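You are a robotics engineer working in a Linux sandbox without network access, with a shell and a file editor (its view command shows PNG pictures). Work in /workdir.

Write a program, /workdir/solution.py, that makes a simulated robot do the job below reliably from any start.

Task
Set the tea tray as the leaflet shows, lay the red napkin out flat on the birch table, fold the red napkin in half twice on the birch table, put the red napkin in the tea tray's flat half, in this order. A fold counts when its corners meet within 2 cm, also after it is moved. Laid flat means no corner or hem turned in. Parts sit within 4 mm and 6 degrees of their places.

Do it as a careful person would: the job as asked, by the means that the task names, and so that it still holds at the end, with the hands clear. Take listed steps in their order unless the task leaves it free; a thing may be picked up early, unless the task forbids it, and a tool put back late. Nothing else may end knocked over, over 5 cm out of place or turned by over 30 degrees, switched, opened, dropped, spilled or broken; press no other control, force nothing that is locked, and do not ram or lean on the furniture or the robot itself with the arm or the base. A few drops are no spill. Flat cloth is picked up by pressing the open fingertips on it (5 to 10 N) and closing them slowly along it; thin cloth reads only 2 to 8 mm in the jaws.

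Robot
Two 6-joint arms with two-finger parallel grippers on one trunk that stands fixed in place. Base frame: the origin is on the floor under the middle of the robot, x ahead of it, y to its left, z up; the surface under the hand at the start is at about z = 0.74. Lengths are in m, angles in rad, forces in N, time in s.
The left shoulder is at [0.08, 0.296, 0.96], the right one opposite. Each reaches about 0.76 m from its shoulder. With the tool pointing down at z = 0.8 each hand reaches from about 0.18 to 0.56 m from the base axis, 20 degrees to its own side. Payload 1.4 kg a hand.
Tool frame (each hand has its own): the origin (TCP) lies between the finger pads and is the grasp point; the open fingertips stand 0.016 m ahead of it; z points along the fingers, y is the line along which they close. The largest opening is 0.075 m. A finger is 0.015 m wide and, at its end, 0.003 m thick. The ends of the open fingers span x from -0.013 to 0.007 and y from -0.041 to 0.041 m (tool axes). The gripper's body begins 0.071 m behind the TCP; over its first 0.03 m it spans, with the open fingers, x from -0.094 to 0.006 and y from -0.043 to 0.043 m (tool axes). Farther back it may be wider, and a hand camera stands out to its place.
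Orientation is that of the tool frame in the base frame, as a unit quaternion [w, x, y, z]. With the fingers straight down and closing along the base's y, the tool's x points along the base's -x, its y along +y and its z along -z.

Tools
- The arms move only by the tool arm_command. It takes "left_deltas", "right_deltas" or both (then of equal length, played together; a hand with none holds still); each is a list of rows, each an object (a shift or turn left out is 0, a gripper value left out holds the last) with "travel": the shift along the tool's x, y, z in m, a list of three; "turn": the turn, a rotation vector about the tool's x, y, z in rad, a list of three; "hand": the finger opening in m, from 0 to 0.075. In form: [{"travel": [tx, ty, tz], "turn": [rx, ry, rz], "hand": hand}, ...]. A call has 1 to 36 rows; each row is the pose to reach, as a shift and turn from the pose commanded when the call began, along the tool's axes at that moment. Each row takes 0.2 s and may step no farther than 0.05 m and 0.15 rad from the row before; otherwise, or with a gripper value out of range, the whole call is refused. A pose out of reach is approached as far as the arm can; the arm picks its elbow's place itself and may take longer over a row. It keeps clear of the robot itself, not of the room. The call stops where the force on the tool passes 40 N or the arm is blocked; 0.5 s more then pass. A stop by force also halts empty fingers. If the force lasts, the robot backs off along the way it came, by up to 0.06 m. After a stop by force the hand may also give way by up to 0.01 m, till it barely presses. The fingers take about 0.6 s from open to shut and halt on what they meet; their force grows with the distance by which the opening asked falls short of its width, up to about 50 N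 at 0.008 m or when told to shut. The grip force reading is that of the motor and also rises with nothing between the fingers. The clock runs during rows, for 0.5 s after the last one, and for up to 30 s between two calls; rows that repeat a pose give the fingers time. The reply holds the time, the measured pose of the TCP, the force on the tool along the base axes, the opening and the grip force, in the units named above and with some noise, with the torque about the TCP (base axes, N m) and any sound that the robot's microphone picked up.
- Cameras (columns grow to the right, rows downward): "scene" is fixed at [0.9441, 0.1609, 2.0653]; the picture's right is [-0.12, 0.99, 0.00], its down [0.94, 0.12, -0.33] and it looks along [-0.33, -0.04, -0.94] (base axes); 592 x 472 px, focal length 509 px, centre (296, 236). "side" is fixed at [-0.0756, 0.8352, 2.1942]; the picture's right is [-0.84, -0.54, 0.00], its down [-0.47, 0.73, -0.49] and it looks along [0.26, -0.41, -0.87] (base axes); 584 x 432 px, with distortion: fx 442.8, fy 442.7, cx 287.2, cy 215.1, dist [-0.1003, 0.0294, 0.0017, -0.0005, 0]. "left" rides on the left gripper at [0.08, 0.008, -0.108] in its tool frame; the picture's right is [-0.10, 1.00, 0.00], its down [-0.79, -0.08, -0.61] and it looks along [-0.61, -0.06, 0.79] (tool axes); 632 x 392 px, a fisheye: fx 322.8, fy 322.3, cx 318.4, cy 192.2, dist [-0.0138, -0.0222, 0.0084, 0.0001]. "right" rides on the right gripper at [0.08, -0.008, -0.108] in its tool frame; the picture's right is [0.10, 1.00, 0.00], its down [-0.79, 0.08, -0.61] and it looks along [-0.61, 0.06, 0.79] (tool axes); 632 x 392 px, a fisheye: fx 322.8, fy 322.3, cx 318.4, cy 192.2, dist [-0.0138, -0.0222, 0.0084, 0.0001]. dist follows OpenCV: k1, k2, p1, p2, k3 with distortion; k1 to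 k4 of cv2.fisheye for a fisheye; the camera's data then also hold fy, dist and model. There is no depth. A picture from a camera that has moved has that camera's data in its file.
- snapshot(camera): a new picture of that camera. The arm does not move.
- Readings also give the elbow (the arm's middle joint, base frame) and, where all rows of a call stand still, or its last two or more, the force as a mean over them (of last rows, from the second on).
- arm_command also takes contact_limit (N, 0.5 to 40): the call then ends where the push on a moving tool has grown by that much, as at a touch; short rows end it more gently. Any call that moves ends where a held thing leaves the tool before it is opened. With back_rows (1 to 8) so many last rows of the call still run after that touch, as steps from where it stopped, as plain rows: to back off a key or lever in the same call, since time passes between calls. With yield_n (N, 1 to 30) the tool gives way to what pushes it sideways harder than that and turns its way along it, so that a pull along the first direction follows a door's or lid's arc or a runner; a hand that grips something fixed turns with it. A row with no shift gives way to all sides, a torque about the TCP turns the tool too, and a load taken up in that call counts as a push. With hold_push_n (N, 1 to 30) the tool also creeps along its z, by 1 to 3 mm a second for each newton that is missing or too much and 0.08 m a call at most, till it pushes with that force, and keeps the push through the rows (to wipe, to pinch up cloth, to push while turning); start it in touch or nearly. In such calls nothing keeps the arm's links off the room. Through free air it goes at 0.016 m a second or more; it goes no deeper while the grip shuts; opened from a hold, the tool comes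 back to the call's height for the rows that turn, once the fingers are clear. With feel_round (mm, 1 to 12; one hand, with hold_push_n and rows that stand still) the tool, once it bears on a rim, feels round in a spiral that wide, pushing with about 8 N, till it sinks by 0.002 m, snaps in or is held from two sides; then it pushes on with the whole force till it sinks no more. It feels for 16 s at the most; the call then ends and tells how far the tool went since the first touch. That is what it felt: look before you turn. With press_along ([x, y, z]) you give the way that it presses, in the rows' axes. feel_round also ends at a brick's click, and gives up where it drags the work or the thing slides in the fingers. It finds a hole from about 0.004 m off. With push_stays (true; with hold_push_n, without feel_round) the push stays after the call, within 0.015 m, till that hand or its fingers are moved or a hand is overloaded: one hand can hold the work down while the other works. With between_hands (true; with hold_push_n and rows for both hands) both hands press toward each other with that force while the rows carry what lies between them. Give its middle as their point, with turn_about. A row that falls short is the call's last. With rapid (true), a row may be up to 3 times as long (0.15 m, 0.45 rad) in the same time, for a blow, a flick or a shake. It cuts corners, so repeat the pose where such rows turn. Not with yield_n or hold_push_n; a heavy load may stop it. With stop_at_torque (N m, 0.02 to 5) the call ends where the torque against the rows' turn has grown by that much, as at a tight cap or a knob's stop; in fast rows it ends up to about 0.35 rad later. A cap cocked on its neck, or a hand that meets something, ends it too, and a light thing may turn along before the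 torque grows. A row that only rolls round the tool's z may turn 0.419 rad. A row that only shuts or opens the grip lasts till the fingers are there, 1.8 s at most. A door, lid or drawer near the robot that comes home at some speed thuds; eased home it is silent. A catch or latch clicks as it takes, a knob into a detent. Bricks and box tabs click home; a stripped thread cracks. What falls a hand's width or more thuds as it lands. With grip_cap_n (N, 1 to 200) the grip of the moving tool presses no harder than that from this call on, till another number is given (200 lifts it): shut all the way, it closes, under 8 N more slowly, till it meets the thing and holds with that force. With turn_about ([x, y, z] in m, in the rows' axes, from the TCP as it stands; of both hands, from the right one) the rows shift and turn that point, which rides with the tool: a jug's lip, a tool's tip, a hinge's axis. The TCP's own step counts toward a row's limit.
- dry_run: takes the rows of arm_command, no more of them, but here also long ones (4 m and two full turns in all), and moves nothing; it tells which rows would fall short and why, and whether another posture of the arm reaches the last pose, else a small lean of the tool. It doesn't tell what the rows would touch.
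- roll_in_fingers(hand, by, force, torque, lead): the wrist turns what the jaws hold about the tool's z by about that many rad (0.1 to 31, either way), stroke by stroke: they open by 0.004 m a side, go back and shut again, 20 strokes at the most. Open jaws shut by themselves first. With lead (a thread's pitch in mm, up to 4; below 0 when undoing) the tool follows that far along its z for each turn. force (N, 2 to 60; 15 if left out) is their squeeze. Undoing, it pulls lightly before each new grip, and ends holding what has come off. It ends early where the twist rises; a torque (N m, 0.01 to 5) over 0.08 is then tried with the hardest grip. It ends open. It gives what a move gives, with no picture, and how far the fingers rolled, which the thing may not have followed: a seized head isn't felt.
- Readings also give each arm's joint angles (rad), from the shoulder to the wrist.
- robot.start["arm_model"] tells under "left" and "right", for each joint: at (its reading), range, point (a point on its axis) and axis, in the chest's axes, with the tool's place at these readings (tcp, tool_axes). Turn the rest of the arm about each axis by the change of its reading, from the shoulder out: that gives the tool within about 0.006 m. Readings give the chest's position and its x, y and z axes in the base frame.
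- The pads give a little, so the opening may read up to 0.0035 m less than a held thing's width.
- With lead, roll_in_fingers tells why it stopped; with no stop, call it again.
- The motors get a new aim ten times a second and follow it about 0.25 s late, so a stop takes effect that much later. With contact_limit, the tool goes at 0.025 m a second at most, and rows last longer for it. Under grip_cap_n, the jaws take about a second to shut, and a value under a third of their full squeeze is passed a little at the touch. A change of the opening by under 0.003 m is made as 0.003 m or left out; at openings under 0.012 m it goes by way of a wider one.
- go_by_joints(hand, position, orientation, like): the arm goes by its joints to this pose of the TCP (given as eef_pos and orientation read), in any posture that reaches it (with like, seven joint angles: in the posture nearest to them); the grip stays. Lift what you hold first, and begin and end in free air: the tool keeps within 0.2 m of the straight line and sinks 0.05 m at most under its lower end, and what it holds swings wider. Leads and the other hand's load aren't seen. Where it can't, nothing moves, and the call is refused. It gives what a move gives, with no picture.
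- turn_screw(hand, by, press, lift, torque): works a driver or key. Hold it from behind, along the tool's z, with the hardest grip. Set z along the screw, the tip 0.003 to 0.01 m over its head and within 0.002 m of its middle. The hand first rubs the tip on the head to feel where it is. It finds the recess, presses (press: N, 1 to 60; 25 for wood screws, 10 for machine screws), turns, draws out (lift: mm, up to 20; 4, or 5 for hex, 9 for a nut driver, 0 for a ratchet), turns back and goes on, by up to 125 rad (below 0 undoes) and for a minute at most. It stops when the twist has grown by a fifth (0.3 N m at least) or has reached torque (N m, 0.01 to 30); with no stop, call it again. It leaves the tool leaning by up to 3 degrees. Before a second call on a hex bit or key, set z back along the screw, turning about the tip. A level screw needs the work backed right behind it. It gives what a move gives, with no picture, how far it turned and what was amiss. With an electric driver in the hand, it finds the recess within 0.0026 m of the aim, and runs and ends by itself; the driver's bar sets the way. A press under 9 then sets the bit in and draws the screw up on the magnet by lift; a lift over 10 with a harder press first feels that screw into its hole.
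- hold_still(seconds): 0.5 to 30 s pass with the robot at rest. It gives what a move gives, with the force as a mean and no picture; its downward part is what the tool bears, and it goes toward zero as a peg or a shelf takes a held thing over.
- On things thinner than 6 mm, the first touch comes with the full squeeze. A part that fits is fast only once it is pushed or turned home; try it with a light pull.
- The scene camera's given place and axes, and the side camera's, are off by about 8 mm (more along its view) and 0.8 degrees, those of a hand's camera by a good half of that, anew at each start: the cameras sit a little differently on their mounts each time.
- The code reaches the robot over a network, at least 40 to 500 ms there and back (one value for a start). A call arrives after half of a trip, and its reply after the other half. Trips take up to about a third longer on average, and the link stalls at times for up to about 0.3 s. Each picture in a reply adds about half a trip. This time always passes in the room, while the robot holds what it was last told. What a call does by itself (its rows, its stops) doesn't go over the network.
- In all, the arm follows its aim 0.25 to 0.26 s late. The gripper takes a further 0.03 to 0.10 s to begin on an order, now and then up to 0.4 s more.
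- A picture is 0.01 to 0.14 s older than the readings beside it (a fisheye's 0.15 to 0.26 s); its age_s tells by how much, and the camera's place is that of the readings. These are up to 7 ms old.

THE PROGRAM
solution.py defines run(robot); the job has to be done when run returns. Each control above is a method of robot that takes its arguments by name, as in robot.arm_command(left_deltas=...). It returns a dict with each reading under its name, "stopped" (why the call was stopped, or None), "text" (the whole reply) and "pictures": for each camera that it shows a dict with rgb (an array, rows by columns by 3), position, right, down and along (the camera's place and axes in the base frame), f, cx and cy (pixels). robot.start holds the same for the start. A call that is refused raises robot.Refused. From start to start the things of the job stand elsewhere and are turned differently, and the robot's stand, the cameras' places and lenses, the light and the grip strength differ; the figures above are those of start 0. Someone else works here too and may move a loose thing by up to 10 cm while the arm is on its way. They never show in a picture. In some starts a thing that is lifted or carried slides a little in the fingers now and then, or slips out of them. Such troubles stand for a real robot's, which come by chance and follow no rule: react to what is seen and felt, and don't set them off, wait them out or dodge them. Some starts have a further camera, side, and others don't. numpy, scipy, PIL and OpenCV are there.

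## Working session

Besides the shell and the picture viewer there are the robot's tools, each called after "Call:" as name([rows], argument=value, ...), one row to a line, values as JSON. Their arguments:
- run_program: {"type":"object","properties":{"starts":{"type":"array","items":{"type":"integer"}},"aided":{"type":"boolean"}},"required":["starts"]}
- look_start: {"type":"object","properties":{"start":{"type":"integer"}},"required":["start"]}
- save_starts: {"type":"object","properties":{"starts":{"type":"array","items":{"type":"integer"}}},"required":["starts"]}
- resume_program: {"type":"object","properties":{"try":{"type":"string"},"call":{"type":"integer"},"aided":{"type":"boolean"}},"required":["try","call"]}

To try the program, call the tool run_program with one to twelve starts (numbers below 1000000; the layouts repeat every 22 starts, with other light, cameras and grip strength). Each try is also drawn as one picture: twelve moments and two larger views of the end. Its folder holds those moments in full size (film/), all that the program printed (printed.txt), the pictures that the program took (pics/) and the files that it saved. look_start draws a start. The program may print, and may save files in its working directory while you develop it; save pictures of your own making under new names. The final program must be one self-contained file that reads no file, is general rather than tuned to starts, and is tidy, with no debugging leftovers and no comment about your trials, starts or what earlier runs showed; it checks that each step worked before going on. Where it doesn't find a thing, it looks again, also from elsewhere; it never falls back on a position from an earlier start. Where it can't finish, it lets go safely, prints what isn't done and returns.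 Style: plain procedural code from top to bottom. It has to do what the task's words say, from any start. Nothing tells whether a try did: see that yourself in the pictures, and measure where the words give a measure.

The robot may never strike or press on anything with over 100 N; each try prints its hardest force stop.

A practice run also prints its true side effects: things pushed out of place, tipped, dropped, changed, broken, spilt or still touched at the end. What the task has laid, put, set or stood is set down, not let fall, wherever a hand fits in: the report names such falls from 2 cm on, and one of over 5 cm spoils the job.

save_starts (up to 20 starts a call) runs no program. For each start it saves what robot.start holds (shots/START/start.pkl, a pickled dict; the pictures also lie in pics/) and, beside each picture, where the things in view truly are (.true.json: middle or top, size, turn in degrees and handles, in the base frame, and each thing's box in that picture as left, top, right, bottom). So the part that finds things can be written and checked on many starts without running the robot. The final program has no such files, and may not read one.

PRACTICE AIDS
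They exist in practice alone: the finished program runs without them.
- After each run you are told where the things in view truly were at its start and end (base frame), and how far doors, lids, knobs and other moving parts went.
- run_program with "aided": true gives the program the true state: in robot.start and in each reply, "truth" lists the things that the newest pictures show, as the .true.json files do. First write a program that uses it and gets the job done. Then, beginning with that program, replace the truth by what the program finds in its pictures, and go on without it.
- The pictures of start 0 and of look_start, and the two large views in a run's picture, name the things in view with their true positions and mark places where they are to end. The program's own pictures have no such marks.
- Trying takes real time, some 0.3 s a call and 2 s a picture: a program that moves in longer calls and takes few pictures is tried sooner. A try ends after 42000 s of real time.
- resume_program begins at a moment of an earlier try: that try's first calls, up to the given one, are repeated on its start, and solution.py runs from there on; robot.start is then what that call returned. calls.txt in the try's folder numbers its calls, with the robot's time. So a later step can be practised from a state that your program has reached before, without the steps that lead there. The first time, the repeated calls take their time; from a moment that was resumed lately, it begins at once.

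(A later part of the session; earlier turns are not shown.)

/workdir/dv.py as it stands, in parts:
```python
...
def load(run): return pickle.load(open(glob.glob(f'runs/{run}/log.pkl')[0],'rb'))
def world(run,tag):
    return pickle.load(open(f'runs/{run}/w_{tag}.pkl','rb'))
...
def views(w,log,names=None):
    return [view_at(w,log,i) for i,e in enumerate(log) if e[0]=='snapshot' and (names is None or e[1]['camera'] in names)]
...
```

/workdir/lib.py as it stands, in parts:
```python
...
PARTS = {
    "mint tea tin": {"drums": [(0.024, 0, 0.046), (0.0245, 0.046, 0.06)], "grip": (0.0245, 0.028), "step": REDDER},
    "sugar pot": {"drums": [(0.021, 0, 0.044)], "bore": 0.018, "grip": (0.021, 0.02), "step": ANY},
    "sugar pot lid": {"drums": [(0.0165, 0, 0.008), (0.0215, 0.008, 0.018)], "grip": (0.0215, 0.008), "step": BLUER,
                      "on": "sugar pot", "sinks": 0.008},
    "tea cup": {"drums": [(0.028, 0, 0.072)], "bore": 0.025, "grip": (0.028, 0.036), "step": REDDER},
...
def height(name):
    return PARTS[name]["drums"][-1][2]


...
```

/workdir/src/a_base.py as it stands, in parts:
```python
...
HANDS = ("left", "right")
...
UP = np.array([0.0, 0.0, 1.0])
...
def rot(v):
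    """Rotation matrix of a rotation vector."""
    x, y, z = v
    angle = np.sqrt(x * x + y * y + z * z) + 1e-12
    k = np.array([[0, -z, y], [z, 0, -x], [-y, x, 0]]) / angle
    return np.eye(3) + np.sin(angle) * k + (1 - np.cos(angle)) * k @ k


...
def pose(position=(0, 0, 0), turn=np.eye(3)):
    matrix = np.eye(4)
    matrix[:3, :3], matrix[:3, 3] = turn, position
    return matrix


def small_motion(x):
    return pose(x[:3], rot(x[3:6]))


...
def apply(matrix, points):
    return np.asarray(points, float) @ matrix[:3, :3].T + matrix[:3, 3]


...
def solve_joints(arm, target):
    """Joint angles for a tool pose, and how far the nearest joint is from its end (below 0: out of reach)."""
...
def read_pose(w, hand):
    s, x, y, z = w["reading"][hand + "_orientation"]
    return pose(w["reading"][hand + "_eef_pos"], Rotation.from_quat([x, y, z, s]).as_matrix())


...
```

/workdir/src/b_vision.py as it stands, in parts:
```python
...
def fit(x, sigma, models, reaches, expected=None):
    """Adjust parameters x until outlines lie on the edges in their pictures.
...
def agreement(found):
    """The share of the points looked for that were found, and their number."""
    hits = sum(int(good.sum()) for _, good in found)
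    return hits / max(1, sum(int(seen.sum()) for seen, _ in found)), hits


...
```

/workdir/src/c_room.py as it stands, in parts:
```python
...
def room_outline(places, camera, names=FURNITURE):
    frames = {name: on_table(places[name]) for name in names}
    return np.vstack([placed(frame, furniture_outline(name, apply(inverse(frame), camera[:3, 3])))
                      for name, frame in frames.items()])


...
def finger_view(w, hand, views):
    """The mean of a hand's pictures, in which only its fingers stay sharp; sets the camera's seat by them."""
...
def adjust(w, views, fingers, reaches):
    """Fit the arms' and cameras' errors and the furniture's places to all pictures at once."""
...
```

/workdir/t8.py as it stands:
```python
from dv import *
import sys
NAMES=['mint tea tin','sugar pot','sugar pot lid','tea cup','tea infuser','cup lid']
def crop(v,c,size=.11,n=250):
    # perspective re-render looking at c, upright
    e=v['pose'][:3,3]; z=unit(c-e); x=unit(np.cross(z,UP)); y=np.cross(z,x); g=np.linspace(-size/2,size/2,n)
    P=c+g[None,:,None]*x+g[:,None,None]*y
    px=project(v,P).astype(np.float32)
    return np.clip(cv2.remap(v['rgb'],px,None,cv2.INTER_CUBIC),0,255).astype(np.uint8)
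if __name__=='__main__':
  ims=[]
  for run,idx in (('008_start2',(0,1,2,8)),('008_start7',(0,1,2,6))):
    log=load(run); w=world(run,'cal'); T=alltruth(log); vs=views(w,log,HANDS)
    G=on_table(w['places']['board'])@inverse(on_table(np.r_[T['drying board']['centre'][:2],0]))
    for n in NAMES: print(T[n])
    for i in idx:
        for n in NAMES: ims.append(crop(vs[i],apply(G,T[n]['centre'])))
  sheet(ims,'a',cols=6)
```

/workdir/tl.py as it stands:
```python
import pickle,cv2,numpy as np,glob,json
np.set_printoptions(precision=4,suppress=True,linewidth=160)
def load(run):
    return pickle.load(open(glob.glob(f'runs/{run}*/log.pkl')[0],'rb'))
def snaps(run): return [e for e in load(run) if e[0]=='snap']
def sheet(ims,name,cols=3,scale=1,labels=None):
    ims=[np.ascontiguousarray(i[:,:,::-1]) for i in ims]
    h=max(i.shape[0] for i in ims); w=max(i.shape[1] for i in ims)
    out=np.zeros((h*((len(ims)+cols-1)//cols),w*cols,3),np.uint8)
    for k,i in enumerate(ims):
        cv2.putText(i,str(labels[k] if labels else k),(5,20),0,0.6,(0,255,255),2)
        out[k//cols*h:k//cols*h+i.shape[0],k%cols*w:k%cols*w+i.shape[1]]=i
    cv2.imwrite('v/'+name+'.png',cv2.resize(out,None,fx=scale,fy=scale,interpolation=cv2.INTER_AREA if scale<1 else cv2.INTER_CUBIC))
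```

```bash
cd /workdir && cut -c1-260 runs/009_start2/dbg.txt | grep -v '^  *[-0-9]'; grep calib runs/009_start0/dbg.txt | cut -c1-130
```

```text
table [ 0.6221  0.1617 -0.0075] 1.0
board [ 0.3081  0.3357 -0.0073] 0.8055555555555556
tray [0.4999 0.3316 0.0141] 0.996268656716418
calibration [0.96 0.72 0.84 0.88 0.83 0.45 0.89 0.92 0.96 0.78 0.94 1.   0.89 0.64 0.83 0.8 ] {'table': array([0.635 , 0.175 , 0.0081]), 'board': array([0.3176, 0.3445, 0.0088]), 'tray': array([0.5095, 0.3421, 0.0313])} {'left': array([-0.0061,  0.0224,  0.030
CHECKPOINT cal call 31 t 64.2
== mint tea tin
  plan mint tea tin 1.05 [ 0. -8. -8.]
  look 33 {'tray': 0.88, 'mint tea tin': 0.64} [ -0.6  -2.   -0.5   7.2  -2.1  -0.5   1.2   1.   -1.1  -0.5  -0.9  -0.2   5.4 -18.9]
  look 35 {'tray': 0.85, 'mint tea tin': 0.2} [-0.9 -4.3 -1.7 17.  -3.7 -1.2  0.7  0.6  0.4 -4.3  0.  -2.5  2.3 -1.3]
    settle {'left': (np.float64(2.7), np.float64(0.9))}
    settle {'left': (np.float64(1.5), np.float64(0.2))}
    settle {'left': (np.float64(1.3), np.float64(0.4))}
width 0.0473 20.5
  look 42 {'tray': 0.91, 'mint tea tin': 0.2} [  0.1  -3.5  -0.5  12.6  -2.5  -2.8  -0.2  -0.2   0.4  -4.6  -0.2   8.4  -3.3 -72.3]
truth {'name': 'mint tea tin', 'centre': [0.307, 0.262, 0.808], 'size': [0.049, 0.049, 0.06], 'yaw': -24.0, 'tilt': 0, 'foot_top_z': [0.778, 0.838]} [0.3063 0.266  0.7829]
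shown 45
== sugar pot
  plan sugar pot 1.03 [ 15. -54. -54.]
  look 53 {'tray': 0.52, 'sugar pot': 0.67} [ 0.  -1.3 -0.9  4.7 -1.4  1.6 -2.9 -0.6 -4.  -0.  -0.7  1.1  5.1  1.4]
  look 55 {'tray': 0.86, 'sugar pot': 0.12} [ -1.6  -3.3  -0.4  15.   -7.7 -12.   -0.3  -1.5   0.   -3.    1.   -2.9   0.9   9.9]
    settle {'left': (np.float64(2.4), np.float64(1.0))}
    settle {'left': (np.float64(1.8), np.float64(0.6))}
    settle {'left': (np.float64(0.6), np.float64(0.3))}
width 0.0409 21.8
  look 61 {'tray': 0.69, 'sugar pot': 0.55} [ -0.9  -2.6   0.    9.9  -5.1  -9.   -1.3  -0.4   1.7   7.1  -0.3   1.4  -5.4 -35.5]
truth {'name': 'sugar pot', 'centre': [0.303, 0.184, 0.8], 'size': [0.042, 0.042, 0.044], 'yaw': -136.0, 'tilt': 0, 'foot_top_z': [0.778, 0.822]} [0.3098 0.182  0.7776]
shown 64
== sugar pot lid
  plan sugar pot lid 1.03 [ 15. -70. -70.]
  look 72 {'tray': 0.94, 'sugar pot lid': 0.71} [  -0.    -2.3   -0.5    5.9   -3.4   -0.    -0.2    1.6   -1.8   -1.5    3.1    1.7 -125.2  -26.5]
  look 74 {'tray': 0.92, 'sugar pot lid': 0.21} [  0.4  -5.5   3.6  12.8  -0.7 -13.3   0.1  -1.9   3.3  -0.2   2.5  -1.9 -15.9   1.2]
    settle {'left': (np.float64(2.6), np.float64(0.6))}
    settle {'left': (np.float64(1.1), np.float64(0.6))}
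    settle {'left': (np.float64(2.7), np.float64(0.8))}
  !! 79 151.2 ['stopped in row 1 (left hand): the force on the tool passed its limit at 53 N (the readings are from after the stop); the commanded pose is now the measured one']
width 0.0 0.1
  look 81 {'tray': 1.0, 'sugar pot lid': 0.08} [-1.2 -6.6 -0.3 11.5  2.2 -1.1 -1.1  2.9 -7.5  1.4  0.3 -1.2 -0.4 35.5]
truth {'name': 'sugar pot lid', 'centre': [0.265, 0.106, 0.753], 'size': [0.043, 0.043, 0.018], 'yaw': 34.0, 'tilt': 18, 'foot_top_z': [0.736, 0.771]} [0.2596 0.1273 0.7722]
shown 84
== tea cup
  plan tea cup 1.07 [15. 62. 62.]
  look 92 {'tray': 0.93, 'tea cup': 0.66} [ 1.6 -0.6 -0.1  0.3 -5.9  3.4  2.2 -0.4  1.9  0.3 -2.3 -0.9 24.6 -6.9]
  look 94 {'tray': 0.88, 'tea cup': 0.66} [-0.1 -2.7 -0.6  7.4 -5.8  5.9  0.9  0.3  1.8  0.9  0.3  0.1 -4.8 -3.1]
    settle {'left': (np.float64(7.0), np.float64(1.4))}
    settle {'left': (np.float64(2.0), np.float64(0.8))}
    settle {'left': (np.float64(0.4), np.float64(0.4))}
width 0.0546 20.4
  look 100 {'tray': 0.89, 'tea cup': 0.57} [  0.4  -2.1   0.4   5.6   0.2   4.1   0.3   0.1   1.3  -2.   -0.7   1.9  -7.9 -15.4]
truth {'name': 'tea cup', 'centre': [0.294, 0.543, 0.813], 'size': [0.056, 0.056, 0.072], 'yaw': 163.0, 'tilt': 0, 'foot_top_z': [0.777, 0.849]} [0.2958 0.5499 0.778 ]
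shown 103
== tea infuser
  plan tea infuser 1.05 [10. 48. 48.]
  look 111 {'tray': 0.87, 'tea infuser': 0.4} [  1.6  -0.9  -1.1   0.2   0.2   3.1   0.1  -0.6  -1.   10.    7.7 -21.8 -98.5   1.2]
  look 113 {'tray': 0.85, 'tea infuser': 0.17} [  0.8  -3.1  -0.8  10.1   4.5   6.5   1.4   2.4   3.   -1.6  -1.6  -1.7 -10.1   4.3]
    settle {'left': (np.float64(8.7), np.float64(1.9))}
    settle {'left': (np.float64(3.4), np.float64(1.2))}
    settle {'left': (np.float64(2.6), np.float64(1.0))}
width 0.0532 25.9
  look 120 {'tray': 0.86, 'tea infuser': 0.14} [  2.9  -3.9  -1.1   9.9   3.8   2.7  -2.1  -0.3   1.5   3.4   0.2  -0.1   0.2 -57.7]
truth {'name': 'tea infuser', 'centre': [0.303, 0.451, 0.798], 'size': [0.058, 0.058, 0.054], 'yaw': -2.0, 'tilt': 5, 'foot_top_z': [0.768, 0.828]} [0.3193 0.4574 0.7486]
shown 123
  !! 126 232.1 ['heard: thud, thud', 'stopped in row 13 (left hand): the held thing left the tool; the commanded pose is now the measured one']
== cup lid
  plan cup lid 1.0 [15. 62. 62.]
  look 131 {'tray': 0.85, 'cup lid': 0.62} [  2.4  -1.6  -0.8   0.5   1.5  -1.2  -0.   -0.    1.2   2.4  -2.8  -1.1 -27.9  10.8]
  look 133 {'tray': 0.25, 'cup lid': 0.14} [ 3.1 -3.5 -2.8 10.2  2.9  5.  -0.3  2.9  4.3 -0.6 -2.  -1.4 -4.1 -2. ]
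    settle {'left': (np.float64(2.7), np.float64(0.6))}
    settle {'left': (np.float64(1.4), np.float64(0.2))}
    settle {'left': (np.float64(1.2), np.float64(0.3))}
width 0.0171 21.2
  look 140 {'tray': 0.91, 'cup lid': 0.32} [  2.6  -2.9   2.    7.9   5.9   3.7   2.5  -0.6  -2.5   0.7  -1.1   2.4  -7.1 -95.7]
truth {'name': 'cup lid', 'centre': [0.286, 0.36, 0.793], 'size': [0.058, 0.058, 0.03], 'yaw': 123.0, 'tilt': 1, 'foot_top_z': [0.778, 0.809]} [0.288  0.3677 0.7747]
shown 143
calibration [0.95 0.59 0.81 0.88 0.33 0.29 0.78 0.84 0.66 0.85 0.88 0.85 0.7  0.7  0.95 0.97] {'table': array([ 0.6332,  0.1733, -
calibration [0.96 0.71 0.79 0.88 0.29 0.36 0.85 0.84 0.73 0.86 0.89 0.55 0.75 0.6  0.91 0.98] {'table': array([ 0.633 ,  0.1704, -
calibration [0.97 0.75 0.71 0.86 0.24 0.32 0.86 0.8  0.64 0.85 0.89 0.83 0.57 0.67 0.95 0.97] {'table': array([ 0.6331,  0.1724, -
    calibrate(w)
  File "solution.py", line 742, in calibrate
```

```bash
cd /workdir && cat > t10.py <<'EOF'
from dv import *
from t8 import crop
run='009_start2'; log=load(run); w=world(run,'cal'); vs=[v for v in views(w,log,HANDS) if v['call']>31]
ims=[np.clip(v['rgb'],0,255).astype(np.uint8) for v in vs]
L=[v for v in vs if v['name']=='left']
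sheet([i for i,v in zip(ims,vs) if v['name']=='left'],'a',cols=4,scale=.75,labels=[v['call'] for v in L])
R=[v for v in vs if v['name']=='right']
sheet([crop(v,apply(pickle.load(open(f'runs/{run}/shown_{n}.pkl','rb')),UP*height(n)/2),.1,600) for v,n in zip(R,PARTS)],'b',cols=3)
EOF
python t10.py
```

```text
(no output)
```

View /workdir/v/a.png

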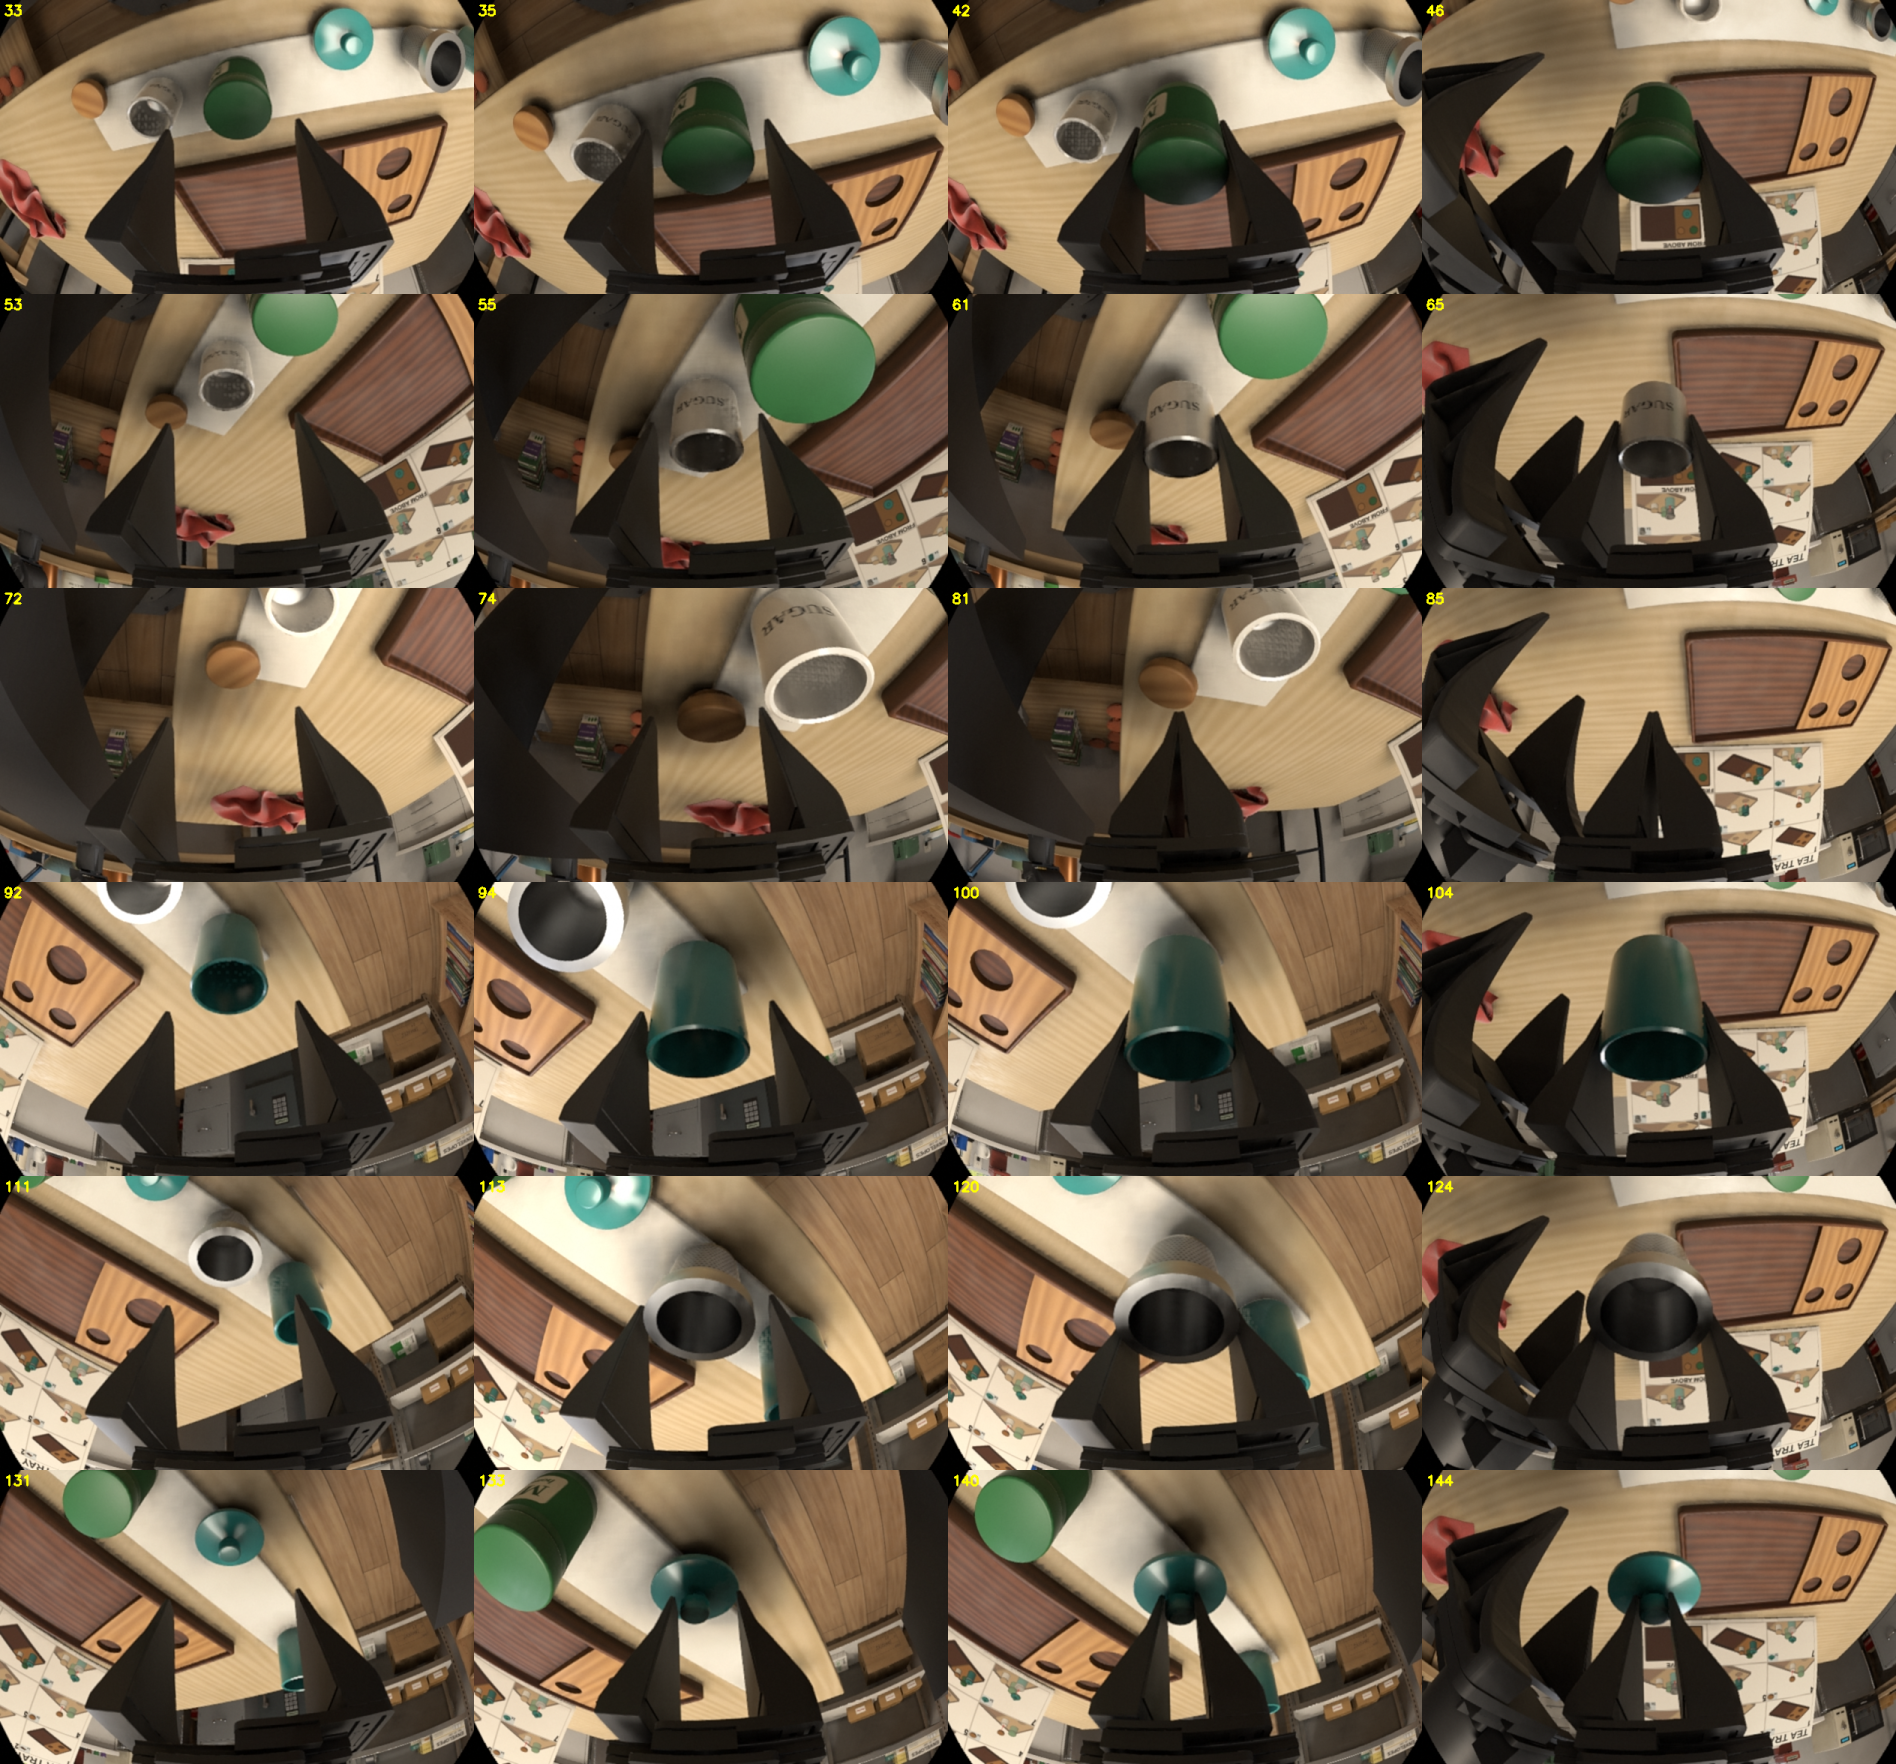

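View /workdir/v/b.png

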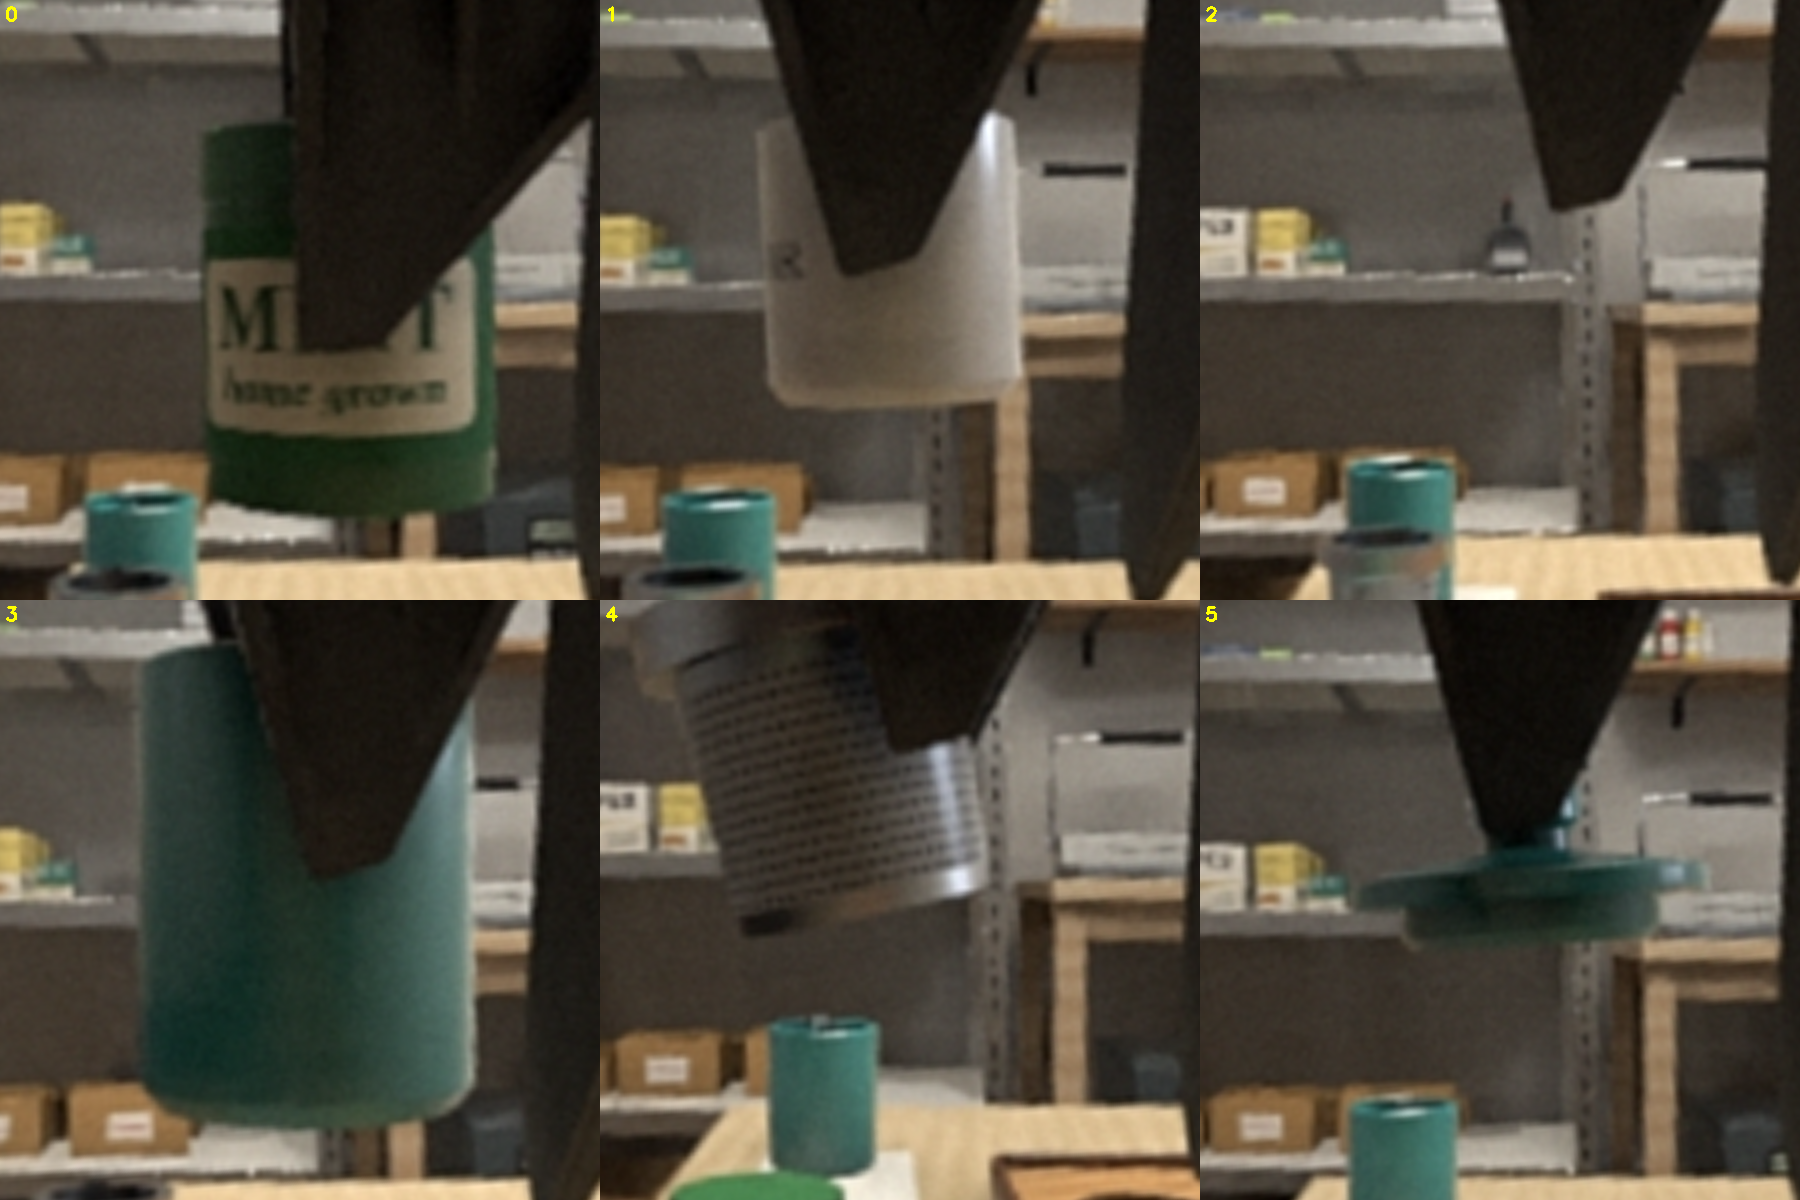

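```bash
cd /workdir && cat > t11.py <<'EOF'
from dv import *
run='009_start2'; log=load(run); w=world(run,'cal'); vs=[v for v in views(w,log,HANDS+('scene',))]
use=[v for v in vs if v['call']<31 or (v['name']=='left' and v['call'] in (33,35,53,55,72,74))]
F=[finger_view(dict(w,errors={k:e.copy() for k,e in w['errors'].items()}),h,[v for v in vs if v['name']==h and v['call']<31]) for h in HANDS]
def report():
  for v in use:
    if v['name']!='left': continue
    start=v['pose']; P=w['places']
    x,cov,found=fit(np.zeros(6),np.r_[[.01]*3,[.03]*3],[(v,range(6),lambda x:(start@small_motion(x),room_outline(P,start),[]))],(12,9,7,5,4,3,2,2))
    print(v['call'],np.round(v['joints']['left'],2),'%.2f'%agreement(found)[0],np.round(x*1000,1),np.round(np.sqrt(np.diag(cov))*1000,1))
report(); print(w['errors']['left'])
found=adjust(w,use,F,(12,9,7,5,4,3,2,2)); print(np.round([agreement([f])[0] for f in found],2)); print(w['errors']['left']); report()
EOF
python t11.py
```

```text
5 [-0.68  0.37  1.5   1.42  1.63 -0.4 ] 0.75 [ 0.3 -0.1 -0.5 -0.3  0.2 -4.6] [0.9 1.1 0.5 2.8 2.  0.9]
7 [-0.13  0.09  1.82  1.4   1.6  -0.13] 0.84 [-0.8 -1.   0.1 -2.2  1.6  0.8] [0.6 0.9 0.5 2.2 1.1 0.9]
9 [0.56 0.26 1.66 1.39 1.53 0.29] 0.89 [ 0.1 -1.3  0.5 -3.3  0.4 -0.2] [0.6 0.9 0.4 2.1 0.9 0.7]
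11 [ 0.6   0.35  1.63  0.92  1.47 -0.43] 0.84 [-0.4  0.4 -0.3  0.3  1.2  0.1] [1.1 1.  0.4 1.6 2.1 2.4]
13 [0.06 0.37 1.68 0.94 1.66 0.57] 0.91 [-3.3 -0.9 -1.3  1.5 -1.2  0.8] [0.6 0.8 0.3 2.1 1.7 1. ]
15 [-0.36  0.43  1.74  0.46  1.53 -0.07] 0.89 [-1.4 -0.   0.1 -0.1  4.7  1.7] [0.5 0.4 0.3 1.4 2.1 1.1]
17 [-0.58  0.68  1.13  1.26  1.4  -1.18] 0.92 [ 0.6 -0.5  0.3 -1.5 -1.7  1.2] [0.3 0.7 0.3 1.8 0.8 1. ]
33 [ 0.15  0.22  2.12  0.83  1.55 -0.02] 0.74 [-1.4 -2.9 -0.1  5.8 -1.4 -1. ] [0.6 0.4 0.3 1.4 1.  0.9]
35 [ 0.15  0.34  2.22  0.58  1.56 -0.02] 0.70 [-2.2 -5.1 -1.1 15.8 -2.1 -2.7] [0.7 0.4 0.3 1.3 1.3 1. ]
53 [ 0.41  0.04  2.32  0.56  1.45 -0.55] 0.56 [-0.1 -2.2 -0.7  1.  -1.5  1.4] [0.9 1.3 0.9 4.8 2.6 2.2]
55 [ 0.44  0.23  2.4   0.32  1.45 -0.53] 0.48 [-2.1 -4.1 -0.5 18.8 -4.  -6.1] [1.1 1.2 1.  5.  2.6 2.3]
72 [ 0.69  0.12  2.29  0.5   1.42 -0.56] 0.73 [ 0.4 -2.7 -0.8  4.5 -6.1  0.9] [1.7 1.5 1.2 7.8 7.1 3.4]
74 [ 0.65  0.24  2.47  0.13  1.32 -0.57] 0.56 [ -2.   -4.7  -2.9  16.1  -2.1 -14.3] [1.2 0.9 1.1 5.  7.3 4.1]
[-0.0061  0.0224  0.0308 -0.0256  0.0047  0.044  -0.0073  0.0919 -0.0202  0.0028  0.0032  0.0014 -0.0001 -0.0289  0.0004  0.004  -0.0033  0.0034 -0.0035  0.0039  0.0013]
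[0.97 0.71 0.77 0.88 0.4  0.45 0.82 0.81 0.87 0.79 0.92 1.   0.85 0.62 0.68 0.7  0.6  0.36 0.73 0.51 0.3  0.8 ]
[-0.0053  0.036  -0.0134 -0.0013  0.0045  0.0461 -0.0128  0.0056 -0.0155  0.0021  0.003  -0.008  -0.0037 -0.0243  0.0003  0.0037 -0.0016 -0.0033 -0.0153  0.0067  0.002 ]
5 [-0.68  0.37  1.5   1.42  1.63 -0.4 ] 0.73 [-0.2  0.1 -1.6 -0.3  2.2 -2.8] [0.8 1.2 0.5 3.  1.8 0.9]
7 [-0.13  0.09  1.82  1.4   1.6  -0.13] 0.82 [-0.8 -1.2 -0.6 -3.3  2.7  1.9] [0.6 1.  0.6 2.3 1.1 0.9]
9 [0.56 0.26 1.66 1.39 1.53 0.29] 0.88 [ 0.5 -1.2  0.4 -3.  -0.  -0. ] [0.7 1.  0.4 2.2 0.9 0.7]
11 [ 0.6   0.35  1.63  0.92  1.47 -0.43] 0.79 [-0.8  1.3 -0.1 12.6  2.6  4.8] [1.2 1.1 0.4 2.1 2.2 2.5]
13 [0.06 0.37 1.68 0.94 1.66 0.57] 0.93 [-1.   0.7 -0.8  4.6 -3.7 -0.4] [0.6 0.8 0.3 2.1 1.7 1. ]
15 [-0.36  0.43  1.74  0.46  1.53 -0.07] 0.89 [-0.7  2.5 -0.2  8.4  2.6  3.6] [0.5 0.4 0.3 1.4 2.1 1.1]
17 [-0.58  0.68  1.13  1.26  1.4  -1.18] 0.90 [-0.2  3.5  0.9  8.7 -0.2  6. ] [0.4 0.8 0.3 2.2 0.9 1.2]
33 [ 0.15  0.22  2.12  0.83  1.55 -0.02] 0.75 [-2.2 -0.9 -1.6  0.2  1.   1.1] [0.5 0.5 0.3 1.4 1.  0.8]
35 [ 0.15  0.34  2.22  0.58  1.56 -0.02] 0.67 [-2.4 -1.1 -2.2  1.  -0.   1.3] [0.7 0.3 0.3 1.3 1.4 1.1]
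53 [ 0.41  0.04  2.32  0.56  1.45 -0.55] 0.65 [  2.5   5.    2.4  12.5 -12.5 -11.4] [0.9 1.3 0.9 4.6 2.6 2.4]
55 [ 0.44  0.23  2.4   0.32  1.45 -0.53] 0.47 [-1.6  3.6 -0.6 18.4  8.1  4. ] [1.  1.3 1.1 5.1 2.6 2.4]
72 [ 0.69  0.12  2.29  0.5   1.42 -0.56] 0.74 [-0.   1.9 -1.2  7.9  1.2  4.2] [1.5 1.4 1.  6.5 5.8 2.8]
74 [ 0.65  0.24  2.47  0.13  1.32 -0.57] 0.58 [ 0.7  2.2 -1.7 10.4  3.8  3.5] [1.  0.7 0.9 3.7 6.  2.8]
```

```bash
cd /workdir && cat > t12.py <<'EOF'
from dv import *
import sys
run=sys.argv[1]; log=load(run); w=world(run,'cal'); h='left'; arm=w['arms'][h]
w['reading']=log[0][2]; C=read_pose(w,h); qprev=None
for i,(m,kw,r) in enumerate(log):
    if m!='arm_command': continue
    w['reading']=r
    if h+'_deltas' not in kw: continue
    row=kw[h+'_deltas'][-1]; C=C@pose(row['travel'],rot(row['turn'])); R=read_pose(w,h)
    if r['stopped']: C=R
    qc=solve_joints(arm,C)[0]; qr=solve_joints(arm,R)[0]
    if i>int(sys.argv[2]) and i<int(sys.argv[3]): print(i,len(kw[h+'_deltas']),'err mm',np.round((R[:3,3]-C[:3,3])*1000,1),'dq cmd',np.round((qc-qprev)*1000),'read-cmd',np.round((qr-qc)*1000,1),'F',r['left_ft_force'])
    qprev=qc
EOF
python t12.py 009_start2 30 125
```

```text
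32 13 err mm [-1.6 -2.1  0.8] dq cmd [ 937.  229.  364. -572.   -9.  -33.] read-cmd [ 2.  -6.5  4.3  1.7 -8.6  8.1] F [-0.3, -0.4, 2.3]
34 7 err mm [-0.7 -0.7  1.1] dq cmd [   6.  118.  110. -244.   10.    7.] read-cmd [ -4.6  -3.   -1.    6.1 -11.3   0.7] F [-0.3, -0.7, 3.0]
36 1 err mm [-2.1 -1.   1.5] dq cmd [  4.   6.  24. -40.   3.   4.] read-cmd [ -2.5  -1.7  -3.4  15.  -12.6  -3.5] F [0.2, 0.0, 2.8]
37 2 err mm [-1.1 -0.6  0.4] dq cmd [  2.   2.   3. -15.  13.   3.] read-cmd [ -4.1   1.3  -3.1   8.4 -12.4  -5.9] F [0.4, 0.9, 1.9]
38 2 err mm [-0.7 -1.1 -0.7] dq cmd [ 2. -3. -0.  7. -0.  3.] read-cmd [ -1.9   1.7   1.4  -1.6 -12.   -6.7] F [5.4, 1.1, -2.3]
39 2 err mm [-0.5 -0.7 -1.6] dq cmd [-2. -0. -4. 10. -0.  1.] read-cmd [ -1.8   0.3   7.3 -11.3  -9.5  -7.7] F [1.4, 0.3, -3.2]
40 2 err mm [-0.1 -0.7 -0.7] dq cmd [-0.  0. -0.  0. -0. -0.] read-cmd [-2.4  0.5  2.5 -4.6 -9.6 -6.3] F [4.8, -2.2, 0.5]
41 5 err mm [-0.5 -0.4 -1. ] dq cmd [  1. -83. -47. 123.   0.   1.] read-cmd [-3.2  1.7  2.9 -4.1 -9.4 -7. ] F [1.1, 1.3, -3.9]
43 9 err mm [ 0.9 -0.5 -0.9] dq cmd [ 313.  189. -751.  575.  -16.  445.] read-cmd [  1.9  -3.9   7.8 -13.5   0.9 -11.7] F [-6.4, 4.3, -3.1]
48 8 err mm [-4.7  0.5  1.8] dq cmd [-309. -137.  786. -654.   16. -443.] read-cmd [-0.  -6.6  3.6 17.8  0.7  8.3] F [-1.2, -0.6, 2.4]
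49 4 err mm [-0.6 -0.4  1.2] dq cmd [ -0.  29.  14. -41.  -0.  -0.] read-cmd [ 2.1 -6.2  2.2  2.8  1.8  6.3] F [-1.8, 0.4, 2.4]
50 2 err mm [-0.7 -0.8  1.2] dq cmd [-0.  0. -0.  0. -0. -0.] read-cmd [ 3.8 -6.3  2.3  2.8  1.8  6. ] F [-1.4, 0.3, 2.0]
51 5 err mm [ 3.5 -0.4 -3.3] dq cmd [   5. -258. -293.  532.    0.    5.] read-cmd [ -0.5   2.7   8.1 -25.3   0.2  -0.4] F [1.1, 1.0, -2.7]
52 12 err mm [-0.8  1.5  2. ] dq cmd [ 242.  -43.  366. -527. -146. -549.] read-cmd [ 0.6 -5.2 -4.1 13.7  9.   7. ] F [-1.0, -1.9, 2.9]
54 7 err mm [0.3 0.8 0.4] dq cmd [  23.  184.   75. -239.    0.   27.] read-cmd [ 1.2 -1.1 -0.7  2.5  5.8 -4.9] F [-0.6, 1.1, 3.7]
56 1 err mm [-1.7  1.2  0.2] dq cmd [  1.  12.  13. -31.   2.  -3.] read-cmd [ 1.  -2.5  1.8  7.   3.7 -0.6] F [0.5, 1.5, 2.3]
57 2 err mm [-0.5  2.6  0.2] dq cmd [ -3.  -1.   2.  -8. -17.  -4.] read-cmd [ 0.2 -0.9 -0.6  7.7 13.5  2.3] F [1.7, -0.9, 1.2]
58 2 err mm [-0.1  2.   0.3] dq cmd [  1.  -2.   2.  -1. -10.  -3.] read-cmd [-0.5  1.  -3.7  9.3 11.2  5.6] F [2.8, -1.1, -0.3]
59 2 err mm [-0.2  1.6  0.3] dq cmd [ 0.  0.  0. -0. -0.  0.] read-cmd [ 1.1 -0.3 -1.8  6.5 11.1  4.6] F [1.3, -1.2, 0.8]
60 5 err mm [ 0.2  0.7 -0.6] dq cmd [ -2. -97. -49. 140.  -1.  -2.] read-cmd [ 2.3  4.4 -2.6  1.9  8.7  3.8] F [1.1, -0.2, -4.3]
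62 13 err mm [-0.5 -2.   0.3] dq cmd [  93.   74. -623.  528.  254. 1003.] read-cmd [ 2.1 -3.1  3.2 -6.7 -9.3 -7.7] F [-4.0, 4.8, -2.8]
67 12 err mm [-6.2  4.  -0.7] dq cmd [  -92.    -8.   658.  -617.  -254. -1001.] read-cmd [ 0.9 -2.1  5.4 21.2  9.4  9. ] F [-0.3, -0.4, 1.6]
68 4 err mm [-2.4  1.8  0.8] dq cmd [  1.  34.  15. -47.   0.   1.] read-cmd [ 1.9 -7.3  4.6  8.5  8.4  7.7] F [-1.0, 0.2, 6.6]
69 2 err mm [-1.9  1.9 -0.9] dq cmd [ 0.  0.  0. -0. -0.  0.] read-cmd [-0.5  1.4  2.7  4.1  6.   5.4] F [-4.9, 0.8, 1.6]
70 5 err mm [ 6.  -1.1 -1.9] dq cmd [ -11. -298. -304.  582.   -2.  -10.] read-cmd [ -1.2   9.6  -0.  -25.4   6.2  -3.1] F [0.5, 1.0, -3.1]
71 8 err mm [-1.5  0.3  1.9] dq cmd [ 264.  182.  174. -361.   -5.  -16.] read-cmd [  5.9 -10.    2.5   5.8   7.5   8.6] F [-2.1, 0.0, 2.7]
73 7 err mm [-0.5  2.9  0.4] dq cmd [ -36.  116.  178. -372.  -94.   -3.] read-cmd [-2.7 -5.1  2.6  8.4  7.  -2.2] F [-1.0, 1.7, 3.1]
75 1 err mm [-2.5  3.2 -1.9] dq cmd [-12. -12.  31. -34. -16. -16.] read-cmd [ 4.1  3.9  0.7 11.4 15.2  9.5] F [3.3, -2.7, -3.3]
76 2 err mm [-1.5  3.1 -1.4] dq cmd [-4. -2. -2. -3. -3. -8.] read-cmd [-2.5  0.9  4.2  4.4  6.3  2.8] F [3.7, -3.3, -3.8]
77 2 err mm [-0.6  0.6 -0.6] dq cmd [ 7.  3. -4.  7.  9.  7.] read-cmd [-1.   0.7  2.2 -0.7 -1.4 -3.2] F [-3.7, 3.0, 1.3]
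78 2 err mm [-0.8 -1.2 -0.4] dq cmd [-1.  0.  2.  5.  8.  6.] read-cmd [ -0.1   0.1   4.3  -7.6 -11.2  -9.7] F [1.3, -0.2, 0.5]
79 2 err mm [0. 0. 0.] dq cmd [ -5. -12.  -5. -40.  12.  -0.] read-cmd [0. 0. 0. 0. 0. 0.] F [1.7, -1.3, -1.4]
80 5 err mm [-3.5  1.5  0. ] dq cmd [  2. -95. -41. 188. -14.  -5.] read-cmd [ 4.2 -1.4 -2.4 19.6  2.2  2.9] F [-2.0, 1.7, -1.3]
82 15 err mm [-2.2 -1.6 -1.6] dq cmd [-111.  107. -729.  720.  361. 1052.] read-cmd [  1.8  11.1  -8.3  12.4 -12.7  -7.3] F [-5.7, 3.0, -2.4]
87 15 err mm [-10.4   6.7   0.4] dq cmd [  113.   -15.   740.  -810.  -368. -1044.] read-cmd [ 3.  -8.6 -1.1 57.8  2.6 12.8] F [0.6, 0.4, 3.6]
88 4 err mm [-7.4  4.9  1. ] dq cmd [  1.  37.  14. -49.   0.   1.] read-cmd [  0.6 -10.8   2.   40.7  -0.1   8.7] F [-1.4, 2.0, 7.6]
89 2 err mm [-7.1  1.7  0.4] dq cmd [ 0.  0.  0. -0. -0.  0.] read-cmd [  2.   -5.    0.7  28.9 -11.5  11.5] F [-4.4, 1.7, 0.6]
90 5 err mm [ 1.6 -4.1 -0.6] dq cmd [ -12. -328. -297.  603.   -4.  -12.] read-cmd [  3.1  17.3 -13.   -2.5  -9.   -1.9] F [1.5, 0.9, -3.0]
91 24 err mm [-3.8 -0.3  3.3] dq cmd [-1411.   314.  -155.   -64.   348.   819.] read-cmd [ 0.7 -7.1 -5.7 22.4 14.  -8.6] F [-0.6, 1.1, 3.1]
93 7 err mm [-4.4  0.3  3.3] dq cmd [  -5.  128.  104. -252.   24.   -3.] read-cmd [-5.  -5.4 -9.7 30.5  7.8 -8.8] F [-0.4, -1.0, 3.6]
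95 1 err mm [-6.8  0.1  2.1] dq cmd [ -9.  14.  -8. -13.  -8.  -6.] read-cmd [-6.4 -6.8 -1.6 25.4 15.1 -6.1] F [-1.9, -3.0, 1.5]
96 2 err mm [-7.9  1.8  2.4] dq cmd [  6.   7.   1. -25. -15.   6.] read-cmd [ -5.2  -6.3  -3.9  27.2  27.9 -11.6] F [-2.0, -2.3, 2.8]
97 2 err mm [-8.   2.2  2.2] dq cmd [ -1.  -0.   3.  -2. -13.   5.] read-cmd [ -4.7  -7.3  -1.2  22.4  29.3 -18.1] F [0.3, 1.4, 1.6]
98 2 err mm [-7.   1.9  2.1] dq cmd [ 0.  0. -0.  0. -0.  0.] read-cmd [ -5.2  -5.8  -3.2  22.8  23.1 -16. ] F [-0.1, 1.4, 1.4]
99 5 err mm [-5.7  2.2  0.4] dq cmd [ -1. -74. -47. 116.  -0.  -1.] read-cmd [ -3.5  -0.4  -2.5  13.6  23.5 -12.1] F [5.0, 4.3, -2.9]
101 15 err mm [-2.7 -2.  -0.5] dq cmd [1321. -104. -318.  451.   60.  233.] read-cmd [  1.5  12.6 -15.1  21.8 -15.1   1.1] F [-5.3, 4.9, -3.3]
106 15 err mm [-8.3 -0.7  2.2] dq cmd [-1317.   150.   353.  -528.   -63.  -234.] read-cmd [ -2.4   0.8 -15.9  51.3  26.2  -3.8] F [0.0, -0.2, 1.6]
107 4 err mm [-5.4  2.3  7.3] dq cmd [  0.  26.  14. -38.   0.   0.] read-cmd [ -2.4 -15.2 -15.7  44.1  26.   -8.1] F [-1.4, -2.8, 15.6]
108 2 err mm [-6.1  2.8  3.2] dq cmd [ 0.  0. -0.  0. -0.  0.] read-cmd [-6.2 -5.2 -9.8 28.8 23.6 -7. ] F [-0.3, 0.5, 3.3]
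109 5 err mm [ 0.7  3.  -0.4] dq cmd [  -5. -229. -292.  506.   -1.   -4.] read-cmd [ 7.7  6.7 -5.4 -5.2 26.2  2.9] F [0.7, -0.1, -3.5]
110 8 err mm [-5.6  1.   3.3] dq cmd [ 222.  -71.  341. -161.  -31.   -7.] read-cmd [-0.8 -6.9 -7.1 29.9 22.1 -0.1] F [-2.1, -0.1, 1.9]
112 9 err mm [-9.8 -0.9  5. ] dq cmd [ -50.  306.   -1. -229.  -89.  -42.] read-cmd [ -0.8 -13.4  -4.9  52.8  28.6   0.3] F [-4.7, -4.2, 8.4]
114 1 err mm [-13.7  -3.3   5.8] dq cmd [ -5.  13.   3. -16. -10.  -5.] read-cmd [  0.7 -14.3  -5.7  73.8  34.9   5.5] F [-3.4, -8.3, 13.8]
115 2 err mm [-17.2  -3.6   6.7] dq cmd [ -6.  12.   3. -45.  -9. -11.] read-cmd [ -1.8 -16.4  -8.4  92.8  44.2  12.5] F [0.7, -6.0, 17.7]
116 2 err mm [-19.9  -3.7   7.2] dq cmd [  2.   1.   4. -19.  -9.  -8.] read-cmd [ -2.2 -18.2  -9.3 105.5  54.1  20.3] F [-2.6, -4.0, 20.3]
117 2 err mm [-22.3  -3.3   7.1] dq cmd [  0.   2.   1. -12. -10.  -8.] read-cmd [ -1.5 -23.7  -2.3 104.8  68.2  29.2] F [-1.1, -5.4, 24.0]
118 2 err mm [-20.2   3.7   5.2] dq cmd [ 0.  0. -0.  0. -0.  0.] read-cmd [ -4.9 -18.8  -2.9  78.1  84.5  12.6] F [-6.1, -1.5, 18.9]
119 5 err mm [-5.8  2.3 -0.8] dq cmd [ -4. -89. -31. 114.  -1.  -4.] read-cmd [-2.8  2.2 -1.6 15.4 27.4  1. ] F [1.6, -0.2, -3.6]
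121 13 err mm [-3.6 -2.2 -0.7] dq cmd [1165. -108. -386.  433.  221.  295.] read-cmd [  4.4   3.3  -1.9  10.  -12.8   0.3] F [-5.8, 3.8, -2.6]
```

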